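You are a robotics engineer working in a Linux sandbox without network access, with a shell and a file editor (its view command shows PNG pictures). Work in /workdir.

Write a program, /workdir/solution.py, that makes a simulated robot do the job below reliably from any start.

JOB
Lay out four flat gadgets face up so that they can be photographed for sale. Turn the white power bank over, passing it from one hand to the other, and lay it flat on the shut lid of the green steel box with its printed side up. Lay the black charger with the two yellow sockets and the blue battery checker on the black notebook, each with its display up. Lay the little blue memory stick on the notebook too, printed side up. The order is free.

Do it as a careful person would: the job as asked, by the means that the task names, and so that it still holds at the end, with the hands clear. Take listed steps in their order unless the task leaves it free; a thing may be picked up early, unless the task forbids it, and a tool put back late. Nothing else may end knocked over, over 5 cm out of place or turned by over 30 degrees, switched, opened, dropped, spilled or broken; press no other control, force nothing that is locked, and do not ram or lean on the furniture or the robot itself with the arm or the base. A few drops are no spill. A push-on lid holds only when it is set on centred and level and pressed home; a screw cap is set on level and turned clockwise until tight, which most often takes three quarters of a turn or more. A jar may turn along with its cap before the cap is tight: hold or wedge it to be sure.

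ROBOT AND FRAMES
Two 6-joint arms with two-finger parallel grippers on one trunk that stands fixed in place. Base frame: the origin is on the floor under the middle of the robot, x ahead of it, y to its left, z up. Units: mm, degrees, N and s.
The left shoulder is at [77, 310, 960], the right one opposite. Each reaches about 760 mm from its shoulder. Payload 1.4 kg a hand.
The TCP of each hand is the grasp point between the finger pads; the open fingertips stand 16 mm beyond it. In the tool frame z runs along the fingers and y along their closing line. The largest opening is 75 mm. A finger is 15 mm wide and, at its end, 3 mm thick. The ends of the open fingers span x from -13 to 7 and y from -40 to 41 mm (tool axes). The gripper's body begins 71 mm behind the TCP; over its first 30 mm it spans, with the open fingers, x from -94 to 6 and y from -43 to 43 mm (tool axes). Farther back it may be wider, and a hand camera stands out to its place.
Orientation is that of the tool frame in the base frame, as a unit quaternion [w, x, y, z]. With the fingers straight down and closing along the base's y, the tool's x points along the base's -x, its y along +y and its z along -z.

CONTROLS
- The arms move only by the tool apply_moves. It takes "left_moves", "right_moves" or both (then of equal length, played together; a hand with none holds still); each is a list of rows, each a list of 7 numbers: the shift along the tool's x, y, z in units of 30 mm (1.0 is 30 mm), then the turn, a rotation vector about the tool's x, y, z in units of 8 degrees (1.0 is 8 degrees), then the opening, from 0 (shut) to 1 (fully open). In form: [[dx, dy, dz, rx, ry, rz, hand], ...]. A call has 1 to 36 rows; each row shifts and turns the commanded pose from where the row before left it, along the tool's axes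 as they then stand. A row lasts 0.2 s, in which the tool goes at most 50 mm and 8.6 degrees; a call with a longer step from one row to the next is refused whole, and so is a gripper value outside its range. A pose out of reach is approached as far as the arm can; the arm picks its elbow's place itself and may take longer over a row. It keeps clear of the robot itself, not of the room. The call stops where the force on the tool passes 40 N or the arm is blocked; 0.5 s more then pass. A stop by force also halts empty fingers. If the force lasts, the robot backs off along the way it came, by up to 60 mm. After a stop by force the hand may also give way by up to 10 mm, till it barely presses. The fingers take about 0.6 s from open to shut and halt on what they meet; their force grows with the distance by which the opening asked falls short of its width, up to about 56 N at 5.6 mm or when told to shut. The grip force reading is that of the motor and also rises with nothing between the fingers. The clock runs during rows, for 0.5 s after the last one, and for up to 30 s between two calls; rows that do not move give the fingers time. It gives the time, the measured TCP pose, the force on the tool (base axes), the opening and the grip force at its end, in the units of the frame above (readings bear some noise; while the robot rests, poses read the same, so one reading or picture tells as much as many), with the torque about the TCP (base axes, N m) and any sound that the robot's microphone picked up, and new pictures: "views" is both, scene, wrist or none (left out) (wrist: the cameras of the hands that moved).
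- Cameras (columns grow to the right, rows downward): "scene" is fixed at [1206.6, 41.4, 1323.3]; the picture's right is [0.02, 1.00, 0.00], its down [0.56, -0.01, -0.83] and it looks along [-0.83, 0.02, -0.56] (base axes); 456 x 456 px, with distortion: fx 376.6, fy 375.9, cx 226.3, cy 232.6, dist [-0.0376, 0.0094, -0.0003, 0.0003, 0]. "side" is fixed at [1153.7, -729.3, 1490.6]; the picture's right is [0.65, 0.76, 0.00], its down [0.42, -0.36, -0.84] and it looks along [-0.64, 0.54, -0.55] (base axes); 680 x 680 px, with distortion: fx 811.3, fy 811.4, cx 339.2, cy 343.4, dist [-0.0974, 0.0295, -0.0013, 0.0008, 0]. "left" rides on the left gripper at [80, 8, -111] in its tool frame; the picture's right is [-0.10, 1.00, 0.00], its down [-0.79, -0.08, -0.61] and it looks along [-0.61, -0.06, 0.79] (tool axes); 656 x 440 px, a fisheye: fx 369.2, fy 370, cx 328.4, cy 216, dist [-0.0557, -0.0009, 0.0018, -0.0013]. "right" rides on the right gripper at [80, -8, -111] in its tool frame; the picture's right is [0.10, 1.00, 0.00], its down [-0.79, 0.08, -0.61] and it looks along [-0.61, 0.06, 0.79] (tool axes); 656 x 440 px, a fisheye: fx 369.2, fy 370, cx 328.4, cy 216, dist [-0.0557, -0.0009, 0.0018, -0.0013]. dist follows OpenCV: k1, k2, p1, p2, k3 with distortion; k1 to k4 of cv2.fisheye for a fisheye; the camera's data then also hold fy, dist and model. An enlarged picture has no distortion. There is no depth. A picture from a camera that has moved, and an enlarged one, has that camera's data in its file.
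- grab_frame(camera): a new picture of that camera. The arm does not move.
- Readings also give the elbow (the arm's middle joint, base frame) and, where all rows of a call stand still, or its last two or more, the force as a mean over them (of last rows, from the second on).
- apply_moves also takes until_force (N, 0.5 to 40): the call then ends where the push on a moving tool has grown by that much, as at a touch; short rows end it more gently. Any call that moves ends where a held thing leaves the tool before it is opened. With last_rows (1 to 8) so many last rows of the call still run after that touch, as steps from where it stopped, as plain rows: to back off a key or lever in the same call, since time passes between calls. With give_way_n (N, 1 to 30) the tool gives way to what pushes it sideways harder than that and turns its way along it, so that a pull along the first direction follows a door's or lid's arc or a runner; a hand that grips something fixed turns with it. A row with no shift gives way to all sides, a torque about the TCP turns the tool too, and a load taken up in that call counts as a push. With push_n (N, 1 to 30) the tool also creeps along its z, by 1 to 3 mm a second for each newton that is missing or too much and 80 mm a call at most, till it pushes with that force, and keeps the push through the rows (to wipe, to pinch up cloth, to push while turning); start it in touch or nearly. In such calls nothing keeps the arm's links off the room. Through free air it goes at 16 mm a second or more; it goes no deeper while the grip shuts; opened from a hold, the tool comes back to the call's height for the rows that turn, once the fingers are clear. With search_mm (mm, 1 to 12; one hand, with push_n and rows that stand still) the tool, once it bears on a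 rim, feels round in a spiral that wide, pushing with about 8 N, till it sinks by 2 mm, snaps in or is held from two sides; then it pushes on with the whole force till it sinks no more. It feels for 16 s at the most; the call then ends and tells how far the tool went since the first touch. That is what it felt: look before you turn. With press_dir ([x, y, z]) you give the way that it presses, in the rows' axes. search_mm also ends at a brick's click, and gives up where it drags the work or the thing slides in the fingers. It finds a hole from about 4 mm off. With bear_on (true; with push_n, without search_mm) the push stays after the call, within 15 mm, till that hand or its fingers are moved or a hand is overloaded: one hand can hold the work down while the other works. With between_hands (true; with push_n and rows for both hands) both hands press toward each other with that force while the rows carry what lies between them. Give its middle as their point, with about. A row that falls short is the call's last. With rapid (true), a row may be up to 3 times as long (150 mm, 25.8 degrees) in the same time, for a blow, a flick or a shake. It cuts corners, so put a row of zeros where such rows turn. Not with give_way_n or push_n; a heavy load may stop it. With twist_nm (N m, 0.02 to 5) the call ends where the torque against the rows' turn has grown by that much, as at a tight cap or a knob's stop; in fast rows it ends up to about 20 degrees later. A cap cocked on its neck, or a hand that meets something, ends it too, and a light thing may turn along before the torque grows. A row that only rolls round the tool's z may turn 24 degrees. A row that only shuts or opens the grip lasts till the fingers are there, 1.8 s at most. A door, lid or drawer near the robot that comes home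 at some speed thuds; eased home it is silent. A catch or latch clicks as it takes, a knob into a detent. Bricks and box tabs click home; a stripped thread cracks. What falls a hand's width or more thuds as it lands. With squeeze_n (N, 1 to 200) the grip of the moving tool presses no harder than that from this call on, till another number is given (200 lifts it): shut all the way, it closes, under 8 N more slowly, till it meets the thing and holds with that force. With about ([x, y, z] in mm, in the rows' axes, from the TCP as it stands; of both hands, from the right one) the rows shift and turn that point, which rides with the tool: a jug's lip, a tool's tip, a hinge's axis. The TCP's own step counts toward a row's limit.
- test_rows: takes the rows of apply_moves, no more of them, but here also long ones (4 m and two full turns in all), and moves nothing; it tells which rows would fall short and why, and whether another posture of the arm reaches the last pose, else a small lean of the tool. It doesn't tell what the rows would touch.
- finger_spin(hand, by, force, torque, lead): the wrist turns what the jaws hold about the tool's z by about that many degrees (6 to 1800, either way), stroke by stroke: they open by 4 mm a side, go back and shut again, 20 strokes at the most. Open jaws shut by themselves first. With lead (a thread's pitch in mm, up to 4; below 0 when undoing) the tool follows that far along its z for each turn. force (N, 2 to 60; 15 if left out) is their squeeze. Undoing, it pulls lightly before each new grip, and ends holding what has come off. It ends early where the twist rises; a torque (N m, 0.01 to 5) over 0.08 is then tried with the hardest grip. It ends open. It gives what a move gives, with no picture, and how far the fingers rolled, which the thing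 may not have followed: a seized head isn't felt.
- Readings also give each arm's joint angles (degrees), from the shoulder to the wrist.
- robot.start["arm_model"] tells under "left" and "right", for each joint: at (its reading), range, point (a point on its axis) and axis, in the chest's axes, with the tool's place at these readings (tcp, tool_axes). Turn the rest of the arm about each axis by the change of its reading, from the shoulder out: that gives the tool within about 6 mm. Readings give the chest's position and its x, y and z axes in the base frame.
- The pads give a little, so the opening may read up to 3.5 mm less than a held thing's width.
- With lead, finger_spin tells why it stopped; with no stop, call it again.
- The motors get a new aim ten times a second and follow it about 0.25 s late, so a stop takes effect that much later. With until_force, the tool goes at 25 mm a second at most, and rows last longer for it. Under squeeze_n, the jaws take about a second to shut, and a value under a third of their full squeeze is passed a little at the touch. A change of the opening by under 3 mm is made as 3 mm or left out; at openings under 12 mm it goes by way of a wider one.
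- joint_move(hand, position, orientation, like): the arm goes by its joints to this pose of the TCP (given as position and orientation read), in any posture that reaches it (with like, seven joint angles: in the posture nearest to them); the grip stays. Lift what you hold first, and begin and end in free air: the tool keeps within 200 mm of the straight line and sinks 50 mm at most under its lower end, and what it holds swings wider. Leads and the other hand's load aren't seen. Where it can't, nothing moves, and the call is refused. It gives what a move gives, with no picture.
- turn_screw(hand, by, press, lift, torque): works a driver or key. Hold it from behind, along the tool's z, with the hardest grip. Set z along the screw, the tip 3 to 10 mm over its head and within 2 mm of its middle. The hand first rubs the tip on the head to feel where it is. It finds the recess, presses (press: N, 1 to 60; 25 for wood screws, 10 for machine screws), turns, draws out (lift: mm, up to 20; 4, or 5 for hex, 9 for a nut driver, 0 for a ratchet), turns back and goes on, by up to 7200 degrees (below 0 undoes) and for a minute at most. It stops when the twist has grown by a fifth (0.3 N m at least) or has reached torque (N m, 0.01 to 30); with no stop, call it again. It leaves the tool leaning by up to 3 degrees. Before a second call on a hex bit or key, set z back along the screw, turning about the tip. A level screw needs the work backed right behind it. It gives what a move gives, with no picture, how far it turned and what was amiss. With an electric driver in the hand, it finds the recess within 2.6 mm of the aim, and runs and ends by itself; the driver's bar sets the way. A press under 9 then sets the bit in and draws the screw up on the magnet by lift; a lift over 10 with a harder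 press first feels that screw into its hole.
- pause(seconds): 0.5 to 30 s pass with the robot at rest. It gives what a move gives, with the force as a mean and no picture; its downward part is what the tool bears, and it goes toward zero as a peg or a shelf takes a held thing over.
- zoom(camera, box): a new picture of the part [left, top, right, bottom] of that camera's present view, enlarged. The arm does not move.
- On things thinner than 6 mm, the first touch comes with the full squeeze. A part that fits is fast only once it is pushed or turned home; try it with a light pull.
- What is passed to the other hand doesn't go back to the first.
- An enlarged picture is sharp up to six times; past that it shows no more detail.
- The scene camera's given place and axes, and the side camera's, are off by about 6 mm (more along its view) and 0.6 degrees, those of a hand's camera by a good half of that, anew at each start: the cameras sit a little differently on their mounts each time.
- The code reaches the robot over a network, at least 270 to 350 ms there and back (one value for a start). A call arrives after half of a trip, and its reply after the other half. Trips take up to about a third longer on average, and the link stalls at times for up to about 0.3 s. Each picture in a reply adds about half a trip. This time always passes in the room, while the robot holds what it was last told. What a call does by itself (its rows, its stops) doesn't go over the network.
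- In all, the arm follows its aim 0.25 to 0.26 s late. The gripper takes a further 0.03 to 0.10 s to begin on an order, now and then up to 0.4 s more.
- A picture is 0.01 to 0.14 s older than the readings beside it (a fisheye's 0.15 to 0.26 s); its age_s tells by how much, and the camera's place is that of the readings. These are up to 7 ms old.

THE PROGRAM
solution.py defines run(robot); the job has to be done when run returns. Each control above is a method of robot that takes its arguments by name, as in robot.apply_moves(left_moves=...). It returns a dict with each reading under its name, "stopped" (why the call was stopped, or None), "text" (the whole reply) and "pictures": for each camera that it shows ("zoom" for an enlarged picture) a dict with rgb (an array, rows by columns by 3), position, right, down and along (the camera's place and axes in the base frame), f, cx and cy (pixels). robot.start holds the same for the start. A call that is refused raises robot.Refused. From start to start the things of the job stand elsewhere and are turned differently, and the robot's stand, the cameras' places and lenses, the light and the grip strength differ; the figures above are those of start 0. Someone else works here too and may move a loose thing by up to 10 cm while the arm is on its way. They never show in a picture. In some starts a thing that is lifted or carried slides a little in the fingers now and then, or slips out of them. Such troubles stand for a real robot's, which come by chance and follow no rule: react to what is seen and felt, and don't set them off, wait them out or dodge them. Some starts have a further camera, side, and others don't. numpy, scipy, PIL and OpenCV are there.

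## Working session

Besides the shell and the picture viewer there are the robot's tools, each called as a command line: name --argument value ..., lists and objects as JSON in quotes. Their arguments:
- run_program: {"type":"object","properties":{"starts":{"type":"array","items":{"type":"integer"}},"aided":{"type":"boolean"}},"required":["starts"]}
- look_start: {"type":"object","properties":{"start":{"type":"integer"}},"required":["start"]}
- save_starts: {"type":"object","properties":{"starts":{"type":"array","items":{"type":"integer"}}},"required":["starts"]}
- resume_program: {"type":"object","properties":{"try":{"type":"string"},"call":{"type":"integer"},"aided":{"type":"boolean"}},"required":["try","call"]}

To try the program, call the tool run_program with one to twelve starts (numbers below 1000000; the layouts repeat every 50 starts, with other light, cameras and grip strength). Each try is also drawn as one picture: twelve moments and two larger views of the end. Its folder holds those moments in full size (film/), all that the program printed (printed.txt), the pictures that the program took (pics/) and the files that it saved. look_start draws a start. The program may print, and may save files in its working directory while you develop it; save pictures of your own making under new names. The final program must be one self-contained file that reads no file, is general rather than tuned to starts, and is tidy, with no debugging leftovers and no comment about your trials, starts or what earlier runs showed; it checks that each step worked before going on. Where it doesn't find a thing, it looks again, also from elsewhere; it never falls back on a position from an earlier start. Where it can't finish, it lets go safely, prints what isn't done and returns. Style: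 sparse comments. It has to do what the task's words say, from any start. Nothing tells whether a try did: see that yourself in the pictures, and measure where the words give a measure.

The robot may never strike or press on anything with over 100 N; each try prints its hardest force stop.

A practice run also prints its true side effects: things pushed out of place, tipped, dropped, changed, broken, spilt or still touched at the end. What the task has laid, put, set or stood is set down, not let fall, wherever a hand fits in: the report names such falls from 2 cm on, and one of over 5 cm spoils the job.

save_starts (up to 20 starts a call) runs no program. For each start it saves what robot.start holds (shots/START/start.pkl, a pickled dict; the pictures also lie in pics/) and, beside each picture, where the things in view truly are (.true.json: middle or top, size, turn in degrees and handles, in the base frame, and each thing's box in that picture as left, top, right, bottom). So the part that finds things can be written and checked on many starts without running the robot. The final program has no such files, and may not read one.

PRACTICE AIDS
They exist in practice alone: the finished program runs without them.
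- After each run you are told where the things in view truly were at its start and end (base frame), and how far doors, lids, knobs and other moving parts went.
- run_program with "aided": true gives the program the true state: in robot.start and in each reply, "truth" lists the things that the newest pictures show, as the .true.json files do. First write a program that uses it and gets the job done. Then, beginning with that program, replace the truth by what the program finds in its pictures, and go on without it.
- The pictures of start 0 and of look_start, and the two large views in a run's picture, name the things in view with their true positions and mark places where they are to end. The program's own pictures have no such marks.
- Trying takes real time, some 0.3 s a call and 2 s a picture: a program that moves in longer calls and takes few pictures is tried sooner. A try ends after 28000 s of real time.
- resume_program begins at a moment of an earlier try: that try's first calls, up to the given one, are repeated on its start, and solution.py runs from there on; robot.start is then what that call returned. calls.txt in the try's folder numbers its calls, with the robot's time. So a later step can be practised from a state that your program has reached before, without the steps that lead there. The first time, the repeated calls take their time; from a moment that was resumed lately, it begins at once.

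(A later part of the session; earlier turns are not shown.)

```bash
cd /workdir && cat src/d_world.py
```

```text
# ---------------------------------------------------------------- the room and plans in it

SHELF = [(np.eye(4), np.array([-20, -450, 798]), np.array([166, 450, 864])),
         (np.eye(4), np.array([-70, -75, 0]), np.array([75, 75, 800]))]
BOX_FITTINGS = [(np.array([-86, -94, 28]), np.array([-38, -70, 38])), (np.array([-13, -103, 0]), np.array([13, -55, 53]))]
FINGER_BALLS = np.array([[-4, 1.5, 14, 2], [5, 1.5, 13, 2], [4, 3, 0, 3], [-10, 3, 2, 3], [-22, 2, -2, 3],
                         [3, 5, -15, 5], [-30, 3, -15, 4], [-15, 6, -20, 7], [2, 7, -31, 7], [-42, 3, -31, 4],
                         [-20, 9, -40, 10], [2, 13, -52, 11], [-30, 14, -58, 13], [-62, 9, -58, 10], [-85, 5, -66, 8]])
BODY_BALLS = np.r_[grid((-83, -44, -5), (-32, 0, 32), (-84,), (13,)),
                   [[80, 0, -111, 28], [45, 0, -118, 16], [15, 0, -120, 16], [-44, 0, -125, 38], [-44, 0, -166, 48]]]
TILTS = (-20, -10, 0, 10, 20, 27, 34, 40, 45)
# For each thing: opening to come down with, height of the fingertips over its underside, offsets along it.
GRIPS = {CHARGER: (75, 7, (-33, -15, 0, 15, 33)), CHECKER: (66, 2.5, (-26, -13, 0, 13, 26)),
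         STICK: (34, 1, (-14, 0, 14)), BANK: (75, 1.5, (-21, 0, 21))}
RELAY_COST, NO_ROOM = 4.0, 100.0


def hand_balls(width):
    return np.concatenate([(FINGER_BALLS + [0, width / 2, 0, 0]) * [1, side, 1, 1] for side in (-1, 1)] + [BODY_BALLS])


def body_balls(kind, T=np.eye(4)):
    low, high = bounds_of(kind)
    points = grid(np.linspace(low[0], high[0], 7), np.linspace(low[1], high[1], 4), (low[2],))
    return np.c_[place(T, points), np.zeros(len(points))]


def tip_drop(tilt):
    t = np.radians(tilt)
    return 16 * np.cos(t) + 5 * np.abs(np.sin(t))


def grasp_on(kind, along, tilt, azimuth=0):
    """The tool in a thing's axes: across its width, with the pads so far along it."""
    height, tips = kind.size[2], GRIPS[kind][1]
    ahead = along - 3 - np.sin(np.radians(tilt)) * (15 - (height - tips) / 2)
    return flat(0, 0, 0, azimuth) @ tool_frame(stack(ahead, 0, tips + tip_drop(tilt) - height / 2), 0, tilt)


def grasps_of(kind):
    along, tilt, azimuth = grid(GRIPS[kind][2], TILTS, (0, 180)).T
    return grasp_on(kind, along, tilt, azimuth), (np.abs(tilt) / 32) ** 3 + (along / 22) ** 2


def release_width(kind):
    return min(75, np.ptp(bounds_of(kind), axis=0)[1] + 8)


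def over(tool):
    """Where the hand's camera has a good view of what lies under the tool."""
    return shifted(tool, 38 * UP - 22 * tool[..., :3, 2])


def shortfall(value, wanted, scale, least):
    return np.where(value < least, np.inf, (np.maximum(wanted - value, 0) / scale) ** 2)


def reach_cost(hand, tools):
    return shortfall(np.minimum(joint_room(hand, tools), joint_room(hand, shifted(tools, 30 * UP))), 9, 4, 3)


class World:
    """Where the things lie, and what else stands on the table."""

    def __init__(self):
        self.poses, self.clutter, self.edge = {}, [], WORK_LOW[0]

    def top_of(self, kind):
        return self.poses[kind][2, 3] + kind.size[2] / 2

    def solids(self, skip=()):
        for kind, T in self.poses.items():
            if kind not in skip:
                yield (T, *bounds_of(kind))
                if kind is BOX:
                    yield from ((T, *fitting) for fitting in BOX_FITTINGS)

    def silhouettes(self, margin, skip=()):
        return [place(T, grid(*zip(low - margin, high + margin))) for T, low, high in self.solids(skip)]

    def inset(self, kind, T, support):
        """How far inside the support's edges a thing lies; below 0 it overhangs."""
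        points = np.abs(corners_of(kind, inv(self.poses[support]) @ T)[..., :2])
        return (np.array(support.size[:2]) / 2 - points).min((-1, -2))

    def lies_on(self, kind, support, inset=0.0):
        if kind not in self.poses or support not in self.poses:
            return False
        T = self.poses[kind]
        return abs(T[2, 3] - kind.size[2] / 2 - self.top_of(support)) < 5 and self.inset(kind, T, support) >= inset

    def map_clutter(self, view):
        """Whatever hides the mat and is no known thing may stand up to 45 mm high."""
        mat = view.tones["mat"] > 0.4
        rows = (mat * view.seen).sum(1) / (view.seen.sum(1) + 100)
        self.edge = view.low[0] + np.argmax(np.cumsum(0.5 * np.percentile(rows, 70) - rows)[:350]) + 4
        known = view.shadow(self.silhouettes(7))
        X, Y = np.meshgrid(*(np.arange(a, b, 3.0) for a, b in zip(WORK_LOW, WORK_HIGH)), indexing="ij")
        pixels = view.pixels(stack(X, Y, TABLE))
        blocked = (X > self.edge + 8) & (sample(known, pixels) == 0) & (sample(view.seen, pixels) > 0.5)
        self.clutter = []
        for height in (2, 20, 42):
            blocked &= sample(mat.astype(np.uint8), view.pixels(stack(X, Y, TABLE + 0.9 * height))) == 0
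            solid = cv2.morphologyEx(blocked.astype(np.uint8), cv2.MORPH_OPEN, disc(2))
            gaps = cv2.distanceTransform(1 - solid, cv2.DIST_L2, 5) - cv2.distanceTransform(solid, cv2.DIST_L2, 5)
            self.clutter.append((TABLE + height + 3, 500 - 3 * np.minimum(gaps, 100)))

    def clearances(self, frames, balls, skip=()):
        """Least gaps from balls that ride on the frames to known solids and to clutter."""
        points, radii = place(frames, balls[:, :3]).astype(np.float32), balls[:, 3]
        known = np.where(radii > 12, points[..., 2] - TABLE, 500)
        for T, low, high in [*self.solids(skip), *SHELF]:
            beyond = np.abs((points - T[:3, 3]) @ T[:3, :3] - (low + high) / 2) - (high - low) / 2
            known = np.minimum(known, np.linalg.norm(np.maximum(beyond, 0), axis=-1) + np.minimum(beyond.max(-1), 0))
        loose = np.full(known.shape, 500.0)
        for top, nearness in self.clutter:
            aside, above = 500 - sample(nearness, ((points[..., :2] - WORK_LOW) / 3)[..., ::-1]), points[..., 2] - top
            loose = np.minimum(loose, np.hypot(np.maximum(aside, 0), np.maximum(above, 0))
                               + np.minimum(np.maximum(aside, above), 0))
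        return (known - radii).min(-1), (loose - radii).min(-1)

    def crowding(self, frames, balls, skip=()):
        known, loose = self.clearances(frames, balls, skip)
        return shortfall(known, 12, 5, 2.5) + shortfall(loose, 8, 8, -14)

    def visit_cost(self, hand, tools, width, skip):
        """Cost of bringing the open hand down to each of the poses."""
        cost = reach_cost(hand, tools) + shortfall(joint_room(hand, over(tools)), 0, 1, 1)
        good = np.isfinite(cost)
        if good.any():
            balls = hand_balls(width)
            cost[good] += np.maximum(self.crowding(tools[good], balls, skip), self.crowding(over(tools[good]), balls, skip))
        return cost

    def pick_cost(self, hand, kind, T, grasps, ignore=()):
        under = [s for s in (NOTEBOOK, BOX) if s in self.poses and np.all(T[..., 2, 3] > self.top_of(s))]
        return self.visit_cost(hand, T @ grasps, GRIPS[kind][0], (kind, *under, *ignore))

    def spot_cost(self, kind, poses):
        """Cost of a thing lying at each of the poses on the table."""
        inside = corners_of(kind, poses)[..., 0].min(-1) - self.edge
        balls = body_balls(kind) + [0, 0, 1, 0]
        known, loose = self.clearances(poses, balls, (kind,))
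        return shortfall(inside, 15, 10, 0) + shortfall(np.minimum(known, loose), 22, 10, 9)


@dataclass
class Carry:
    cost: float
    kind: Kind
    hand: str
    grasp: np.ndarray
    target: np.ndarray
    support: Kind = None


def slots_of(world, kind):
    """Poses square to the notebook, in its axes, and the cost of their nearness to its edges."""
    x, y, yaw = grid(spread(96, 6), spread(66, 6), (0, 90, 180, 270)).T
    local = flat(x, y, (NOTEBOOK.size[2] + kind.size[2]) / 2, yaw)
    cost = shortfall(world.inset(kind, world.poses[NOTEBOOK] @ local, NOTEBOOK), 17, 7, 5)
    return local[np.isfinite(cost)], cost[np.isfinite(cost)]


def spacing_cost(earlier, first, later, second, least=0):
    """Cost of each pair of slots, by the room that the later thing and the fingers beside it are left."""
    a, b = corners_of(earlier, first)[:, None, :, :2], corners_of(later, second)[None, :, :, :2]
    gaps = np.maximum(a.min(2) - b.max(2), b.min(2) - a.max(2))
    sideways = np.abs(second[:, :2, 1]) > 0.5
    finger = 10 + (earlier.size[2] - GRIPS[later][1]) / 4.5
    return shortfall((gaps - np.where(sideways, finger, 7)).max(-1), 10, 6, least).astype(np.float32)


def plan_gadget(world, remaining):
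    """The next carry toward the best layout of the remaining gadgets, or None."""
    notebook, options = world.poses[NOTEBOOK], {}
    laid = [k for k in GADGETS if k in world.poses and k not in remaining]
    for kind in remaining:
        slots, cost = slots_of(world, kind)
        for other in laid:
            cost = cost + spacing_cost(other, (inv(notebook) @ world.poses[other])[None], kind, slots, -4)[0]
        slots, cost = slots[np.isfinite(cost)], cost[np.isfinite(cost)]
        if len(slots) == 0:
            continue
        grasps, own = grasps_of(kind)
        placing = np.array([reach_cost(hand, (notebook @ slots)[:, None] @ grasps) + own + cost[:, None] for hand in SIDE])
        hoped = np.array([world.pick_cost(hand, kind, world.poses[kind], grasps, remaining) for hand in SIDE])
        total = (placing + np.minimum(hoped, RELAY_COST + 1)[:, None]).min((0, 2))
        keep = np.argsort(total)[:600]
        options[kind] = slots[keep], placing[:, keep], total[keep].astype(np.float32)
    plans = []
    for kind, (slots, placing, _) in options.items():
        others = sorted((k for k in options if k is not kind), key=lambda k: k.size[2])
        after = [options[k][2] + spacing_cost(kind, slots, k, options[k][0]) for k in others]
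        if len(others) == 2:
            pairs = spacing_cost(others[0], options[others[0]][0], others[1], options[others[1]][0])
            rest = np.array([(pairs[np.isfinite(a)] + b + a[np.isfinite(a), None]).min(initial=NO_ROOM) for a, b in zip(*after)])
        else:
            rest = after[0].min(1, initial=NO_ROOM) if others else np.zeros(len(slots))
        plans += carries_to(world, kind, notebook @ slots, placing + rest[:, None])
    return min(plans, key=lambda plan: plan.cost, default=None)


def carries_to(world, kind, targets, placing):
    """Carries to targets on the notebook, straight or by way of the table; placing is by hand, target and grasp."""
    grasps, _ = grasps_of(kind)
    picking = np.array([world.pick_cost(hand, kind, world.poses[kind], grasps) for hand in SIDE])
    plans = []
    for straight in (True, False):
        total = placing + picking[:, None] * 1.0 if straight else placing + RELAY_COST
        order = np.argsort(total, axis=None)[:400]
        hands, slots, grips = np.unravel_index(order, total.shape)
        skip = (kind, NOTEBOOK)
        cost = total.ravel()[order] + shortfall(world.clearances(targets[slots], body_balls(kind), skip)[0], 0, 1, 2) \
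            + world.crowding(targets[slots] @ grasps[grips], hand_balls(release_width(kind)), skip)
        i = cost.argmin()
        if np.isfinite(cost[i]):
            plan = Carry(cost[i], kind, list(SIDE)[hands[i]], grasps[grips[i]], targets[slots[i]], NOTEBOOK)
            if not straight:
                if plans and plans[0].cost < plan.cost + 0.5:
                    break
                plan = plan_relay(world, plan, picking)
            plans += [plan] if plan else []
    return plans


def plan_relay(world, final, picking):
    """A carry to a free spot on the table from where the final carry can start."""
    kind = final.kind
    x, y, azimuth = grid(np.arange(270, 560, 15), np.arange(-420, 160, 15), spread(80, 20)).T
    spots = flat(x, y, TABLE + kind.size[2] / 2, azimuth - yaw_of(final.grasp) + 180)
    spots = spots[np.isfinite(reach_cost(final.hand, spots @ final.grasp))]
    cost = world.spot_cost(kind, spots) + distance(spots, world.poses[kind]) / 400 + distance(spots, final.target) / 400
    spots, cost = spots[np.isfinite(cost)], cost[np.isfinite(cost)]
    cost += 2 * world.pick_cost(final.hand, kind, spots, final.grasp)
    keep = np.argsort(cost)[:60]
    grasps, own = grasps_of(kind)
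    total = np.array([world.pick_cost(hand, kind, spots[keep, None], grasps) + own + pick + cost[keep, None]
                      if np.isfinite(pick).any() else np.full((len(keep), len(own)), np.inf)
                      for hand, pick in zip(SIDE, picking)])
    if not np.isfinite(total).any():
        return None
    hand, spot, grip = np.unravel_index(total.argmin(), total.shape)
    return Carry(final.cost + total.min(), kind, list(SIDE)[hand], grasps[grip], spots[keep[spot]])


def plan_slide(world, kind, hands, pick_cost):
    """Hand, pose of two fingertips on a thing's top, and the shift to where pick_cost is low; or None."""
    T, balls = world.poses[kind], body_balls(kind) + [0, 0, 1, 0]
    shifts = np.c_[grid(spread(150, 10), spread(150, 10)), np.zeros(31 * 31)]
    shifts = shifts[np.linalg.norm(shifts, axis=1) > 15]
    cost = world.spot_cost(kind, shifted(T, shifts)) + np.linalg.norm(shifts, axis=1) / 50
    shifts, cost = shifts[np.isfinite(cost)], cost[np.isfinite(cost)]
    if len(shifts) == 0:
        return None
    parts = np.linspace(0, 1, 9)[:, None, None]
    gaps = np.minimum(*world.clearances(shifted(T, parts * shifts), balls, (kind,)))
    cost += pick_cost(shifted(T, shifts)) + shortfall((gaps[1:] - np.minimum(gaps[0], 8) + 1).min(0), 2, 2, -3)
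    keep = np.argsort(cost)[:12]
    azimuth, tilt = grid(spread(105, 15), (-10, 0, 10, 20, 27, 34, 40)).T
    ahead = 15 * np.sin(np.radians(tilt))[:, None] * about(2, azimuth)[:, :, 0]
    presses = tool_frame(T[:3, 3] - ahead + UP * (kind.size[2] / 2 + tip_drop(tilt))[:, None], azimuth, tilt)
    tools = shifted(presses, parts[::4, ..., None] * shifts[keep, None])
    total = np.array([world.visit_cost(hand, tools, press_width(kind), (kind,)).max(0) for hand in hands])
    total += cost[keep, None] + (np.abs(tilt) / 32) ** 3
    if not np.isfinite(total).any():
        return None
    hand, shift, press = np.unravel_index(total.argmin(), total.shape)
    return hands[hand], presses[press], shifts[keep[shift]]


def press_width(kind):
    return 0.5 * kind.size[1]


TURNED = frame(about(0, 180))


def plan_pass(world, kind, giving, taking):
    """Pose of a thing on its long edge, low over the table, where both hands can hold it."""
    x, y, z, yaw, pitch, roll = grid(np.arange(320, 521, 40), np.arange(-100, 61, 40), np.arange(830, 1001, 20),
                                     spread(15, 15), spread(30, 15), (80, 90, 100)).T
    poses = frame(about(2, yaw) @ about(1, pitch) @ about(0, roll), stack(x, y, z))
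    cost = (z - TABLE) / 40 + np.abs(x - world.edge - 110) / 60 + (yaw / 30) ** 2 + (pitch / 30) ** 2 + ((roll - 90) / 20) ** 2
    for hand, grasp in (("right", giving), ("left", taking)):
        for back in (0, 80):
            cost += shortfall(joint_room(hand, poses @ grasp @ frame(p=-back * UP)), 14, 5, 5)
    keep = np.argsort(cost)[:1500]
    poses, cost = poses[keep], cost[keep]
    for grasp, back in itertools.product((giving, taking), (0, 80)):
        tools = poses @ grasp @ frame(p=-back * UP)
        cost += shortfall(np.minimum(*world.clearances(tools, hand_balls(75), (kind,))), 35, 10, 15)
    return poses[cost.argmin()] if np.isfinite(cost.min()) else None
```

```bash
cd /workdir && cat src/e_arm.py; cat dev/z_log.py; cat dev/mk.sh dev/lg.sh
```

```text
# ---------------------------------------------------------------- arms

FRICTION = np.array([0.12, 0.48, 0.22, 0.26, 0.28, 0.22])
ERROR_SPREAD = np.array([1.5] * 6 + [0.4] * 3 + [10, 10, 2])
OPEN = 75.0


class Setback(Exception):
    """A step that didn't work; the job looks again and goes on from what it sees."""


class Link:
    """The robot, with its latest readings."""

    def __init__(self, robot):
        self.robot, self.reply = robot, robot.start

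    def play(self, **moves):
        self.reply = self.robot.apply_moves(**moves)
        return self.reply["stopped"]

    def grab(self, camera):
        return self.robot.grab_frame(camera=camera)["pictures"][camera]

    def zoom(self, boxes):
        return stitch([self.robot.zoom(camera="scene", box=box)["pictures"]["zoom"] for box in boxes])


class Arm:
    """Moves a hand to true poses: it learns the joints' errors from its camera and allows for their friction."""

    def __init__(self, link, hand):
        self.link, self.hand = link, hand
        self.command, self.grip = read_pose(link.reply, hand), 1.0
        self.drag, self.bias = np.zeros(6), np.zeros(6)
        self.errors, self.looks, self.anchor, self.residue = np.zeros(12), [], np.eye(4), np.zeros(6)
        self.shots, self.mount = [], camera_mount(hand)
        self.load = None

    @property
    def width(self):
        return self.link.reply[self.hand + "_grip_width"]

    @property
    def joints(self):
        return joints_of(self.hand, read_pose(self.link.reply, self.hand))

    @property
    def pose(self):
        return self.true_pose(self.joints)

    def modelled(self, q, errors):
        return shifted(tool_of(self.hand, q + errors[:6]) @ frame(turn(errors[6:9])), errors[9:])

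    def local(self, T):
        return self.residue * np.exp(-(distance(T, self.anchor) / 120) ** 2)[..., None]

    def true_pose(self, q):
        T = self.modelled(q, self.errors)
        return twisted(T, self.local(T))

    def joints_for(self, T):
        T = shifted(twisted(T, -self.local(T)), -self.errors[9:]) @ frame(turn(-self.errors[6:9]))
        return joints_of(self.hand, T) - self.errors[:6]

    @property
    def registered(self):
        return any(weights[0] > 0 for _, _, weights in self.looks)

    def learn(self, q, tool, registered):
        """Takes in a seen pose of the tool; its x and y count only where a known thing gave them."""
        self.looks.append((q, tool, np.array([registered / 1.5] * 2 + [1] + [6] * 3)))
        joints, tools, weights = map(np.array, zip(*self.looks))

        def misfit(errors):
            return np.r_[(twist(self.modelled(joints, errors), tools) * weights).ravel(), errors / ERROR_SPREAD]

        self.errors = least_squares(misfit, self.errors, loss="soft_l1", f_scale=2, max_nfev=20).x
        self.anchor = self.modelled(q, self.errors)
        self.residue = twist(self.anchor, tool) * (weights[-1] > 0)

    def snapshot(self):
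        """A picture with the hand masked out, the joints that it was taken at, and its camera's likely pose."""
        picture = self.link.grab(self.hand)
        if self.load is None and self.width > OPEN - 2 and len(self.shots) < 5:
            self.shots.append((picture, self.width))
            mount, self.mount = self.mount, fit_mount(self.hand, self.shots)
            self.looks = [(q, tool @ mount @ inv(self.mount), weights) for q, tool, weights in self.looks]
        q = joints_of(self.hand, camera_of(picture) @ inv(camera_mount(self.hand)))
        held = None if self.load is None else corners_of(self.load[0], inv(self.load[1]), 3)
        return mask_hand(picture, self.mount, self.width, held), q, self.true_pose(q) @ self.mount

    def look(self):
        """A picture, its joints, and its camera's pose as the mat gives it (None where it doesn't)."""
        picture, q, camera = self.snapshot()
        level = level_camera(picture, camera)
        if level is not None and self.looks and np.abs(twist(camera, level) / [1, 1, 8, 2, 2, 2]).max() > 1:
            level = None
        return picture, q, camera, level

    def send(self, rows):
        for i in range(0, len(rows), 36):
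            stopped = self.link.play(**{self.hand + "_moves": rows[i:i + 36]})
            if stopped:
                self.command, self.bias = read_pose(self.link.reply, self.hand), np.zeros(6)
                raise Setback(f"the {self.hand} arm was stopped: {stopped}")

    def follow(self, q, speed):
        """Plays a densely sampled path of joint readings, easing in and out, at up to speed mm a row."""
        steps = twist(tool_of(self.hand, q[:-1]), tool_of(self.hand, q[1:]))
        length = np.r_[0, np.cumsum(np.maximum(np.linalg.norm(steps[:, :3], axis=1) / speed,
                                               np.linalg.norm(steps[:, 3:], axis=1) / min(6.5, speed / 3)) + 1e-6)]
        pace = np.minimum(1, np.arange(1, np.ceil(length[-1]) + 3) / 3)
        marks = np.r_[0, np.cumsum(np.minimum(pace, pace[::-1]))]
        q = np.stack([np.interp(marks / marks[-1] * length[-1], length, column) for column in q.T], -1)
        start = joints_of(self.hand, self.command)
        aims, offset = [start], start - q[0] - self.bias - FRICTION * self.drag
        for before, now, share in zip(q, q[1:], np.linspace(1, 0, len(q))[1:]):
            self.drag = np.clip(self.drag + (now - before) / 0.15, -1, 1)
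            aims.append(now + self.bias + FRICTION * self.drag + share * offset)
        poses = np.concatenate([self.command[None], tool_of(self.hand, np.array(aims[1:]))])
        halves = [between(a, b, np.linspace(0, 1, 2 + int(np.abs(twist(a, b) / [28, 28, 28, 4.9, 4.9, 4.9]).max() > 1
                                                           and np.linalg.norm(twist(a, b)[3:]) > 8))[1:])
                  for a, b in zip(poses, poses[1:])]
        self.command = poses[-1]
        self.send(rows_between(np.concatenate([poses[:1], *halves]), self.grip))

    def line(self, T, speed=12, start=None):
        self.follow(self.joints_for(between(self.pose if start is None else start, T, np.linspace(0, 1, 12))), speed)

    def error(self, T):
        """What is missing to T, in its axes."""
        return (twist(self.pose, T).reshape(2, 3) @ T[:3, :3]).ravel()

    def trim(self, T, tolerance=(3, 2.5, 3, 1.5, 1.5, 1.5), tries=4):
        """Small steps in free air until the tool is at T."""
        for _ in range(tries):
            if np.all(np.abs(self.error(T)) < tolerance):
                return True
            self.bias += np.clip(0.6 * (self.joints_for(T) - self.joints), -1.5, 1.5)
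            self.line(T)
        return bool(np.all(np.abs(self.error(T)) < tolerance))

    def go(self, T, speed=12, **options):
        self.line(T, speed)
        return self.trim(T, **options)

    def set_width(self, width):
        self.grip = float(np.clip(width / OPEN, 0, 1))
        self.send([[0, 0, 0, 0, 0, 0, self.grip]] * 3)

    def travel(self, world, T, width=None):
        """Goes to T over whatever lies between, no higher than needed."""
        if width is not None:
            self.grip = width / OPEN
        balls, skip = hand_balls(OPEN), ()
        if self.load:
            balls, skip = np.r_[balls, body_balls(self.load[0], inv(self.load[1]))], (self.load[0],)
        start, s, best = self.pose, np.linspace(0, 1, 30)[:, None], None
        for height, straight in itertools.product(np.arange(740, 1041, 12), (True, False)):
            a, b = (shifted(P, UP * max(0, height - P[2, 3])) for P in (start, T))
            across = tool_of(self.hand, joints_of(self.hand, a) * (1 - s) + joints_of(self.hand, b) * s)
            if straight:
                across[:, :3, 3] = a[:3, 3] * (1 - s) + b[:3, 3] * s
            path = np.concatenate([between(start, a, s[::6, 0]), across, between(b, T, s[::6, 0]), T[None]])
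            q, room = self.joints_for(path), joint_room(self.hand, path)
            if room.min() < min(1, room[0], room[-1]) - 0.1 or np.abs(np.diff(q, axis=0)).max() > 25:
                continue
            gaps = np.minimum(*world.clearances(across, balls, skip))
            spare = (gaps - np.minimum(18, np.minimum(gaps[0] + 150 * s[:, 0], gaps[-1] + 150 * s[::-1, 0]))).min()
            spare = min(spare, gaps.min() - 8)
            if best is None or spare > best[0] + 1:
                best = spare, q
            if spare > -0.5:
                break
        if best is None or best[0] < -12:
            raise Setback(f"the {self.hand} hand has no clear way")
        self.follow(best[1], 22 if self.load else 36)

    def touch_down(self, T, lag, speed=4):
        """Lowers the tool to T and on until it is held up by so many millimetres; gives the aim that it is left at."""
        aim, start = shifted(T, -lag * UP), None
        for _ in range(5):
            self.line(aim, speed, start)
            held = self.pose[2, 3] - aim[2, 3]
            if held > 0.75 * lag:
                return aim
            start, aim = aim, shifted(aim, -max(3, lag - held) * UP)
        raise Setback("nothing was felt under the hand")


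# ======== DEV LOGGING (not part of the final file)
import time as _time, traceback as _tb, pickle as _pk
np.set_printoptions(precision=1, suppress=True, linewidth=200)
_LOG = open("log.txt", "w"); _DEPTH = [0]; _STATE = {"n": 0, "t": 0}
def _fmt(a):
    if isinstance(a, Kind): return a.name
    if isinstance(a, Arm): return a.hand
    if isinstance(a, Carry): return f"Carry({a.kind.name},{a.hand},cost {a.cost:.1f},to {_fmt(a.target)},grasp {_fmt(a.grasp)},{_fmt(a.support)})"
    if isinstance(a, np.ndarray) and a.shape == (4, 4):
        if a[2, 2] < -0.5 and abs(a[2,1])<0.3:
            return f"<{a[0,3]:.1f} {a[1,3]:.1f} {a[2,3]:.1f} az{np.degrees(np.arctan2(-a[0,1],a[1,1])):.1f} t{np.degrees(np.arcsin(a[2,0])):.1f} r{np.degrees(np.arcsin(a[2,1])):.1f}>"
        if a[2, 2] > 0.999: return f"[{a[0,3]:.1f} {a[1,3]:.1f} {a[2,3]:.1f} y{yaw_of(a):.1f}]"
        return f"({a[:3,3]} {turn_vector(a[:3,:3])})"
    if isinstance(a, np.ndarray): return str(a) if a.size < 14 else f"arr{a.shape}"
    if isinstance(a, (float, np.floating)): return f"{a:.2f}"
    if isinstance(a, (tuple, list)): return "(" + ", ".join(_fmt(x) for x in a[:6]) + ")"
    if isinstance(a, (int, str, bool, type(None), np.bool_)): return str(a)
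    return "."
def _log(*a):
    _LOG.write(f"{_STATE['n']:4d} {_STATE['t']:6.1f} " + "  " * _DEPTH[0] + " ".join(x if isinstance(x, str) else _fmt(x) for x in a) + "\n"); _LOG.flush()
def _wrap(owner, name, after=None, enter=True):
    get = (lambda: owner[name]) if isinstance(owner, dict) else (lambda: getattr(owner, name))
    try: f = get()
    except (KeyError, AttributeError): return
    def g(*a, **k):
        args = ", ".join(s for s in map(_fmt, a) if s != ".")
        if enter: _log(f"{name}({args})")
        _DEPTH[0] += 1
        try: r = f(*a, **k)
        except Exception as e:
            _log(f"!! {name}: {type(e).__name__} {e}"); raise
        finally: _DEPTH[0] -= 1
        extra = after(r, *a) if after else None
        if not enter: _log(f"{name}({args}) -> {_fmt(r)} {extra or ''}")
        elif r is not None or extra: _log(f"  <- {_fmt(r)} {extra or ''}")
        return r
    if isinstance(owner, dict): owner[name] = g
    else: setattr(owner, name, g)
class _Robot:
    def __init__(s, r): s.r, s.start, s.Refused = r, r.start, r.Refused
    def __getattr__(s, name):
        def call(**k):
            out = getattr(s.r, name)(**k); _STATE["n"] += 1; _STATE["t"] = out.get("time", _STATE["t"])
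            if out.get("truth"): _STATE["truth"] = out["truth"]
            if out.get("stopped"): _log("STOPPED", str(out["stopped"]))
            if out.get("sound"): _log("SOUND", str(out["sound"]))
            return out
        return call
def _arm(r, s, *a): return f"at {_fmt(s.pose)} w{s.width:.1f} F{np.array(s.link.reply[s.hand+'_force'])}"
def _world(r, s, *a):
    return " ".join(f"{k.name.split()[-1]}{_fmt(T)}" for k, T in s.world.poses.items()) + f" edge {s.world.edge}"
for _n in "park approach pick lay let_go carry slide pass_over gadget_step bank_step recover recheck sight_held set_aside put_back".split(): _wrap(Job, _n)
_wrap(Job, "survey", _world)
_wrap(Job, "sight", lambda r, s, arm, kind, *a: f"{_fmt(s.world.poses[kind])} hand {_fmt(arm.pose)} res {arm.residue}")
for _n in "line set_width".split(): _wrap(Arm, _n, _arm, False)
_wrap(Arm, "travel", _arm); _wrap(Arm, "touch_down", _arm); _wrap(Arm, "trim", lambda r, s, T, *a: f"{s.error(T)}", False)
_look = Arm.look
def _l(s):
    r = _look(s); _log("look", s, "NO LEVEL" if r[3] is None else f"dlevel {twist(r[2], r[3])[2:]}"); return r
Arm.look = _l
for _n in "plan_gadget plan_slide plan_pass".split(): _wrap(globals(), _n, None, False)
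_settle = settle
def settle(*a):
    r = _settle(*a)
    if _tb.extract_stack(limit=2)[0].name != "candidates" and (_tb.extract_stack(limit=2)[0].name != "locate" or r[1] < 0.85): _log("settle", a[2], a[3], "->", r)
    return r
_snap = snap
def snap(*a):
    r = _snap(*a)
    if _tb.extract_stack(limit=2)[0].name != "settle": _log("snap", r[0][:3, 3], turn_vector(r[0][:3, :3]), r[1])
    return r
_REC = []
_send = Arm.send
def _s(s, rows):
    _send(s, rows)
    st = [f.name for f in _tb.extract_stack() if f.name not in ("g", "_s", "<module>")]
    _REC.append(dict(n=_STATE["n"], hand=s.hand, cmd=joints_of(s.hand, s.command), q=s.joints, drag=s.drag.copy(), load=s.load and (s.load[0].name, s.load[1]), w=s.width, stack=st[-6:], rows=len(rows)))
Arm.send = _s
_run = run
def run(robot):
    t = _time.process_time()
    try: _run(_Robot(robot))
    except Exception:
        _log(_tb.format_exc()); print(_tb.format_exc()[-600:])
    _pk.dump(_REC, open("rec.pkl", "wb"))
    _log(f"cpu {_time.process_time() - t:.0f}")
    print(f"calls {_STATE['n']} t {_STATE['t']:.0f}")
#!/bin/bash
cd /workdir; cat src/[a-f]_*.py > solution.py; [ "$1" = final ] || cat dev/z_log.py >> solution.py
python3 -c "import ast;ast.parse(open('solution.py').read())" && python3 -m pyflakes solution.py 2>/dev/null; wc -l solution.py
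#!/bin/bash
# brief log
grep -vE "line\(|trim\(|park\(|<- None at|travel\(|look |approach\(|let_go|touch_down|  <- |sight\(|survey\(|carry\(|pick\(|recheck\(|set_width|sight_held" /workdir/runs/$1/log.txt | grep -vE "!! (approach|pick|carry|gadget_step|bank_step|lay|slide)" | cut -c1-${2:-190}
```

```bash
cd /workdir && cat src/f_job.py
```

```text
# ---------------------------------------------------------------- the job

class Job:
    def __init__(self, robot):
        self.link, self.world = Link(robot), World()
        self.arms = {hand: Arm(self.link, hand) for hand in SIDE}
        scene = robot.start["pictures"]["scene"]
        self.scene, self.boxes, self.scene_camera = scene, zoom_boxes(scene), None
        self.passed = False

    # ---- looking

    def park(self):
        for hand, arm in sorted(self.arms.items(), key=lambda item: item[1].pose[2, 3]):
            rest = tool_frame([225, 300 * SIDE[hand], 975], 0, 8)
            if distance(arm.pose, rest) > 30:
                arm.travel(self.world, rest, OPEN)
                if len(arm.shots) < 3:
                    self.calibrate(arm)

    def calibrate(self, arm):
        picture, q, camera, level = arm.look()
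        if level is not None:
            arm.learn(q, level @ inv(arm.mount), False)
        return picture, camera if level is None else level

    def scene_view(self, boxes):
        picture = self.link.zoom(boxes)
        if self.scene_camera is None:
            self.scene_camera = level_camera(picture, camera_of(self.scene))
        camera = camera_of(self.scene) if self.scene_camera is None else self.scene_camera
        return View(picture, camera, WORK_LOW - [60, 0], WORK_HIGH, 1.0)

    def locate(self, view, kind, hint):
        """A thing's pose in the view, on whatever it lies, or None."""
        world = self.world
        seen = view.seen * (1 - view.shadow(world.silhouettes(1, (NOTEBOOK, kind))))
        if hint is not None:
            T, fit = settle(view, seen, kind, hint, 9, 9)
            if fit > LEAST_FIT[kind] + 0.1:
                return T
        supports = [s for s in (NOTEBOOK, BOX) if s in world.poses and kind not in (NOTEBOOK, BOX)]
        found = []
        for support in [None] + supports:
            shown = view.seen if support is BOX else seen
            if support is BOX and kind is not BANK:
                continue
            for T, fit in candidates(view, shown, kind, world.top_of(support) if support else TABLE):
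                under = [s for s in supports if np.all(np.abs((inv(world.poses[s]) @ T)[:2, 3]) < np.array(s.size[:2]) / 2)]
                if kind is STICK and support is None:
                    rim, out = outline(kind, T, view.eye, 4)
                    fit *= min(1.0, 0.45 + float(mean_at(view, seen, view.tones["mat"], rim + 9 * out, 0.6)))
                if under == ([support] if support else []) and fit > LEAST_FIT[kind]:
                    found.append((fit + 0.1 * bool(support), T))
        T = max(found, key=lambda item: item[0])[1] if found else None
        return T @ flat(0, 0, 0, 180) if kind is BOX and found and T[0, 0] < 0 else T

    def survey(self):
        """Finds everything anew, with the hands out of the way; what the scene camera misses, they look for."""
        self.park()
        view, world = self.scene_view(self.boxes), self.world
        hints, world.poses = world.poses, {}
        kinds = (BOX, NOTEBOOK, BANK, CHECKER, CHARGER, STICK)
        for kind in kinds:
            self.note(view, kind, hints.get(kind))
        world.map_clutter(view)
        self.view = view
        for hand, x, y, azimuth in (("right", 400, -290, 0), ("right", 440, -120, 20), ("left", 420, 130, -20),
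                                    ("right", 310, -200, 70), ("left", 420, 260, 0)):
            if len(world.poses) == len(kinds):
                break
            arm = self.arms[hand]
            arm.travel(world, tool_frame([x, y, 900], azimuth, 5), OPEN)
            close = View(*self.calibrate(arm), WORK_LOW - [60, 0], WORK_HIGH, 1.0)
            for kind in kinds:
                if kind not in world.poses:
                    self.note(close, kind, hints.get(kind))
            self.park()

    def note(self, view, kind, hint):
        T = self.locate(view, kind, hint)
        if T is not None:
            self.world.poses[kind] = T

    def sight(self, arm, kind):
        """Measures a thing from close by; gives how far it lies from where it was thought."""
        expected = self.world.poses[kind]
        picture, q, camera, level = arm.look()
        camera = camera if level is None else level
        view = View(picture, camera, expected[:2, 3] - 170, expected[:2, 3] + 170, 0.5)
        seen = view.seen * (1 - view.shadow(self.world.silhouettes(1, (NOTEBOOK, BOX, kind))))
        T, fit = settle(view, seen, kind, expected, 12 if arm.registered else 28, 6)
        if fit < LEAST_FIT[kind] * (0.55 if distance(T, expected) < 5 else 0.9):
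            raise Setback(f"the {kind.name} isn't where it was")
        T = T if (inv(expected) @ T)[0, 0] > 0 else T @ flat(0, 0, 0, 180)
        change = twist(T, expected)
        unmoved = abs(change[5]) < 3.5 and (not arm.registered or np.linalg.norm(change[:2]) < 7)
        if level is not None:
            shift = change[:3] * [1, 1, 0] * unmoved
            arm.learn(q, shifted(level, shift) @ inv(arm.mount), unmoved)
            T = arm.true_pose(q) @ arm.mount @ inv(level) @ T
        self.world.poses[kind] = flat(*T[:2, 3], expected[2, 3], yaw_of(T))
        return distance(T, expected)

    def recheck(self, arm, support):
        """Looks whether the notebook or box is still in its place; gives the motion that it made."""
        world, old = self.world, self.world.poses[support]
        size, limit = self.boxes[0][2] - self.boxes[0][0], np.array(self.scene["rgb"].shape[1::-1])
        middle = project(self.scene, place(inv(camera_of(self.scene)), old[None, :3, 3]))[0][0]
        corner = np.clip(middle - size / 2, 0, limit - size).astype(int)
        for boxes, reach, swing in (([[*corner.tolist(), *(corner + size).tolist()]], 8, 4), (self.boxes, 110, 30)):
            view = self.scene_view(boxes)
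            balls = hand_balls(arm.width)
            hand = (place(arm.pose, balls[:, :3])[:, None] + balls[:, 3:, None] * grid(*[(-1, 1)] * 3)).reshape(-1, 3)
            hidden = [hand, corners_of(arm.load[0], arm.pose @ inv(arm.load[1]), 5)]
            seen = view.seen * (1 - view.shadow(hidden + world.silhouettes(2, (NOTEBOOK, BOX, arm.load[0]))))
            T, fit = settle(view, seen, support, old, reach, swing)
            if fit > 0.6:
                T = T if (inv(old) @ T)[0, 0] > 0 else T @ flat(0, 0, 0, 180)
                if distance(T, old) < 4 and abs(twist(T, old)[5]) < 2:
                    break
                for kind in [k for k in world.poses if world.lies_on(k, support, -20)] + [support]:
                    world.poses[kind] = T @ inv(old) @ world.poses[kind]
                break
        return world.poses[support] @ inv(old)

    # ---- handling

    def approach(self, arm, kind, grasp, width, tolerance):
        """Brings the fingertips to just above a thing, by sight; gives the pose that they are to go down to."""
        world = self.world
        arm.travel(world, over(world.poses[kind] @ grasp), width)
        if self.sight(arm, kind) > 10 and not np.isfinite(
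                world.visit_cost(arm.hand, (world.poses[kind] @ grasp)[None], width, (kind, NOTEBOOK, BOX))[0]):
            raise Setback(f"the {kind.name} was moved")
        rise = max(0, kind.size[2] / 2 - grasp[2, 3] + 16) + 7
        for attempt in range(4):
            above = shifted(world.poses[kind] @ grasp, rise * UP)
            if attempt and np.all(np.abs(arm.error(above)) < 1.3 * np.array(tolerance)):
                break
            arm.go(above, tolerance=tolerance)
            self.sight(arm, kind)
        return world.poses[kind] @ grasp

    def pick(self, arm, kind, grasp):
        width = GRIPS[kind][0]
        tolerance = (3, min(2.5, (width - kind.size[1]) / 7), 3, 1.2, 1.2, 1.2)
        for _ in range(3):
            target = self.approach(arm, kind, grasp, width, tolerance)
            arm.line(target, 5)
            if arm.pose[2, 3] - target[2, 3] < 6:
                break
            arm.line(shifted(target, 35 * UP))
        else:
            raise Setback(f"the fingers don't get round the {kind.name}")
        if arm.pose[2, 3] - target[2, 3] > 1.2:
            arm.line(shifted(target, (target[2, 3] - arm.pose[2, 3]) * UP), 4, target)
        arm.set_width(0)
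        if not self.holds(arm, kind):
            arm.set_width(width)
            raise Setback(f"the grip on the {kind.name} missed")
        held = inv(self.world.poses[kind]) @ arm.pose
        arm.load = kind, frame(grasp[:3, :3], held[:3, 3] * [1, 0, 1])
        arm.go(shifted(arm.pose, 22 * UP), 6, tolerance=(5, 5, 5, 3, 3, 3), tries=1)
        self.check_load(arm)

    @staticmethod
    def holds(arm, kind):
        low, high = bounds_of(kind)
        return kind.size[1] - 5 < arm.width < high[1] - low[1] + 3.5

    def check_load(self, arm):
        if not self.holds(arm, arm.load[0]):
            raise Setback(f"the {arm.load[0].name} slipped out")

    def lay(self, arm, target, support):
        """Carries the load to the target pose, sets it down and draws the open hand away."""
        world, (kind, grasp) = self.world, arm.load
        arm.travel(world, shifted(target @ grasp, 28 * UP))
        self.check_load(arm)
        if support:
            motion = self.recheck(arm, support)
            if not np.allclose(motion, np.eye(4), atol=0.01):
                target = motion @ target
                if not np.isfinite(world.pick_cost(arm.hand, kind, target[None], grasp)[0]):
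                    raise Setback(f"the {support.name} was moved")
                arm.travel(world, shifted(target @ grasp, 28 * UP))
        self.calibrate(arm)
        arm.go(shifted(target @ grasp, 9 * UP), 8, tolerance=(2, 2, 2, 1, 1, 1))
        self.check_load(arm)
        aim = arm.touch_down(target @ grasp, 4)
        world.poses[kind] = target
        self.let_go(arm, aim)

    def let_go(self, arm, aim):
        arm.set_width(release_width(arm.load[0]))
        arm.load, arm.bias = None, np.zeros(6)
        arm.line(shifted(aim, 45 * UP), 9, aim)

    def carry(self, plan):
        arm = self.arms[plan.hand]
        self.pick(arm, plan.kind, plan.grasp)
        self.lay(arm, plan.target, plan.support)

    def slide(self, kind, hand, press, shift):
        """Draws a thing along the table with two fingertips on its top."""
        arm, world = self.arms[hand], self.world
        target = self.approach(arm, kind, inv(world.poses[kind]) @ press, press_width(kind), (3, 3, 3, 1.5, 1.5, 1.5))
        aim = arm.touch_down(target, 24 if kind is BANK else 16)
        start, step = arm.pose, shift
        for _ in range(3):
            arm.line(shifted(aim, step), 6, aim)
            aim, step = shifted(aim, step), (start[:3, 3] + shift - arm.pose[:3, 3]) * [1, 1, 0]
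            if np.linalg.norm(step) < 6 or np.linalg.norm(aim[:2, 3] - arm.pose[:2, 3]) > 35:
                break
        world.poses[kind] = shifted(world.poses[kind], (arm.pose - start)[:3, 3] * [1, 1, 0])
        rest = frame(target[:3, :3], arm.pose[:3, 3])
        arm.line(rest, 6, aim)
        arm.line(shifted(rest, 35 * UP), 9, rest)

    def pass_over(self, kind):
        """The right hand holds the thing out on edge, and the left takes it from its other face."""
        right, left = self.arms["right"], self.arms["left"]
        giving = right.load[1]
        facing = flat(0, 0, 0, 0 if giving[0, 0] < 0 else 180)
        giving, taking = facing @ giving, TURNED @ grasp_on(kind, 0.14 * kind.size[0], 25)
        meeting = plan_pass(self.world, kind, giving, taking)
        if meeting is None:
            raise Setback("there is no room to pass it")
        right.travel(self.world, meeting @ giving)
        right.trim(meeting @ giving, (5, 5, 5, 2, 2, 2), 2)
        self.check_load(right)
        T = right.pose @ inv(giving)
        left.travel(self.world, T @ taking @ frame(p=(-10, 0, -85)), OPEN)
        T = self.sight_held(left, kind, T, 6)
        near, tolerance = shifted(taking, -(kind.size[2] + 8) * UP), np.array([3, 1, 2.5, 1.2, 1.2, 1.2])
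        left.go(T @ shifted(near, -22 * UP), tries=1)
        T = self.sight_held(left, kind, T, 3)
        for _ in range(4):
            left.go(T @ near, 8, tolerance=tolerance)
            T = self.sight_held(left, kind, T, 2)
            if np.all(np.abs(left.error(T @ near)) < 1.3 * tolerance):
                break
        self.check_load(right)
        left.line(T @ taking, 5)
        left.set_width(0)
        if not self.holds(left, kind):
            raise Setback("the left hand missed its grip")
        left.load = kind, TURNED @ frame(taking[:3, :3], (inv(T) @ left.pose)[:3, 3] * [1, 0, 1])
        right.set_width(OPEN)
        right.load, right.bias, self.passed = None, np.zeros(6), True
        right.line(shifted(right.pose, T[:3, 2] * 35 - right.pose[:3, 2] * 40), 9)
        self.check_load(left)
        right.travel(self.world, tool_frame([225, -300, 975], 0, 8))

    def sight_held(self, arm, kind, T, doubt):
        """The pose of a thing in the other hand, near T, from this hand's camera."""
        picture, q, camera = arm.snapshot()
        face = T @ TURNED
        view = View(picture, inv(face) @ camera, (-110, -70), (110, 70), 0.5, kind.size[2] / 2)
        local, support = snap(view, view.seen, kind, np.eye(4), (doubt, doubt, doubt, doubt / 2, doubt / 2, doubt / 2),
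                              (2 * doubt, doubt, 2, 1.5))
        return face @ local @ TURNED

    # ---- steps

    def gadget_step(self, remaining):
        world = self.world
        plan = plan_gadget(world, remaining)
        if plan:
            return self.carry(plan)
        for kind in remaining:
            grasps, own = grasps_of(kind)
            slide = plan_slide(world, kind, list(SIDE), lambda poses: np.min(
                [world.pick_cost(hand, kind, poses[:, None], grasps) + own for hand in SIDE], (0, 2)))
            if slide:
                return self.slide(kind, *slide)
        raise Setback("no gadget can be taken up")

    def bank_step(self):
        world = self.world
        along, tilt, azimuth = grid((-0.15 * BANK.size[0],), (10, 20, 27, 34), (0, 180)).T
        grasps, own = grasp_on(BANK, along, tilt, azimuth), ((tilt - 22) / 15) ** 2
        cost = world.pick_cost("right", BANK, world.poses[BANK], grasps) + own
        if cost.min() > 2.5:
            slide = plan_slide(world, BANK, ["right"],
                               lambda poses: 3 * (world.pick_cost("right", BANK, poses[:, None], grasps) + own).min(1))
            if slide:
                return self.slide(BANK, *slide)
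            if not np.isfinite(cost.min()):
                raise Setback("the right hand can't get at the power bank")
        self.pick(self.arms["right"], BANK, grasps[cost.argmin()])
        self.pass_over(BANK)
        self.lay(self.arms["left"], world.poses[BOX] @ frame(p=(0, 5, (BOX.size[2] + BANK.size[2]) / 2 + 1)), BOX)

    def recover(self):
        for arm in self.arms.values():
            arm.set_width(OPEN)
            arm.load, arm.bias = None, np.zeros(6)
            arm.line(shifted(arm.pose, 30 * UP))

    def run(self):
        for _ in range(14):
            try:
                self.survey()
                world = self.world
                remaining = [k for k in GADGETS if k in world.poses and not world.lies_on(k, NOTEBOOK)]
                if remaining:
                    self.gadget_step(remaining)
                elif not world.lies_on(BANK, BOX):
                    self.bank_step()
                else:
                    return
            except Setback as setback:
                print("Setback:", setback)
                self.recover()


def run(robot):
    Job(robot).run()
```

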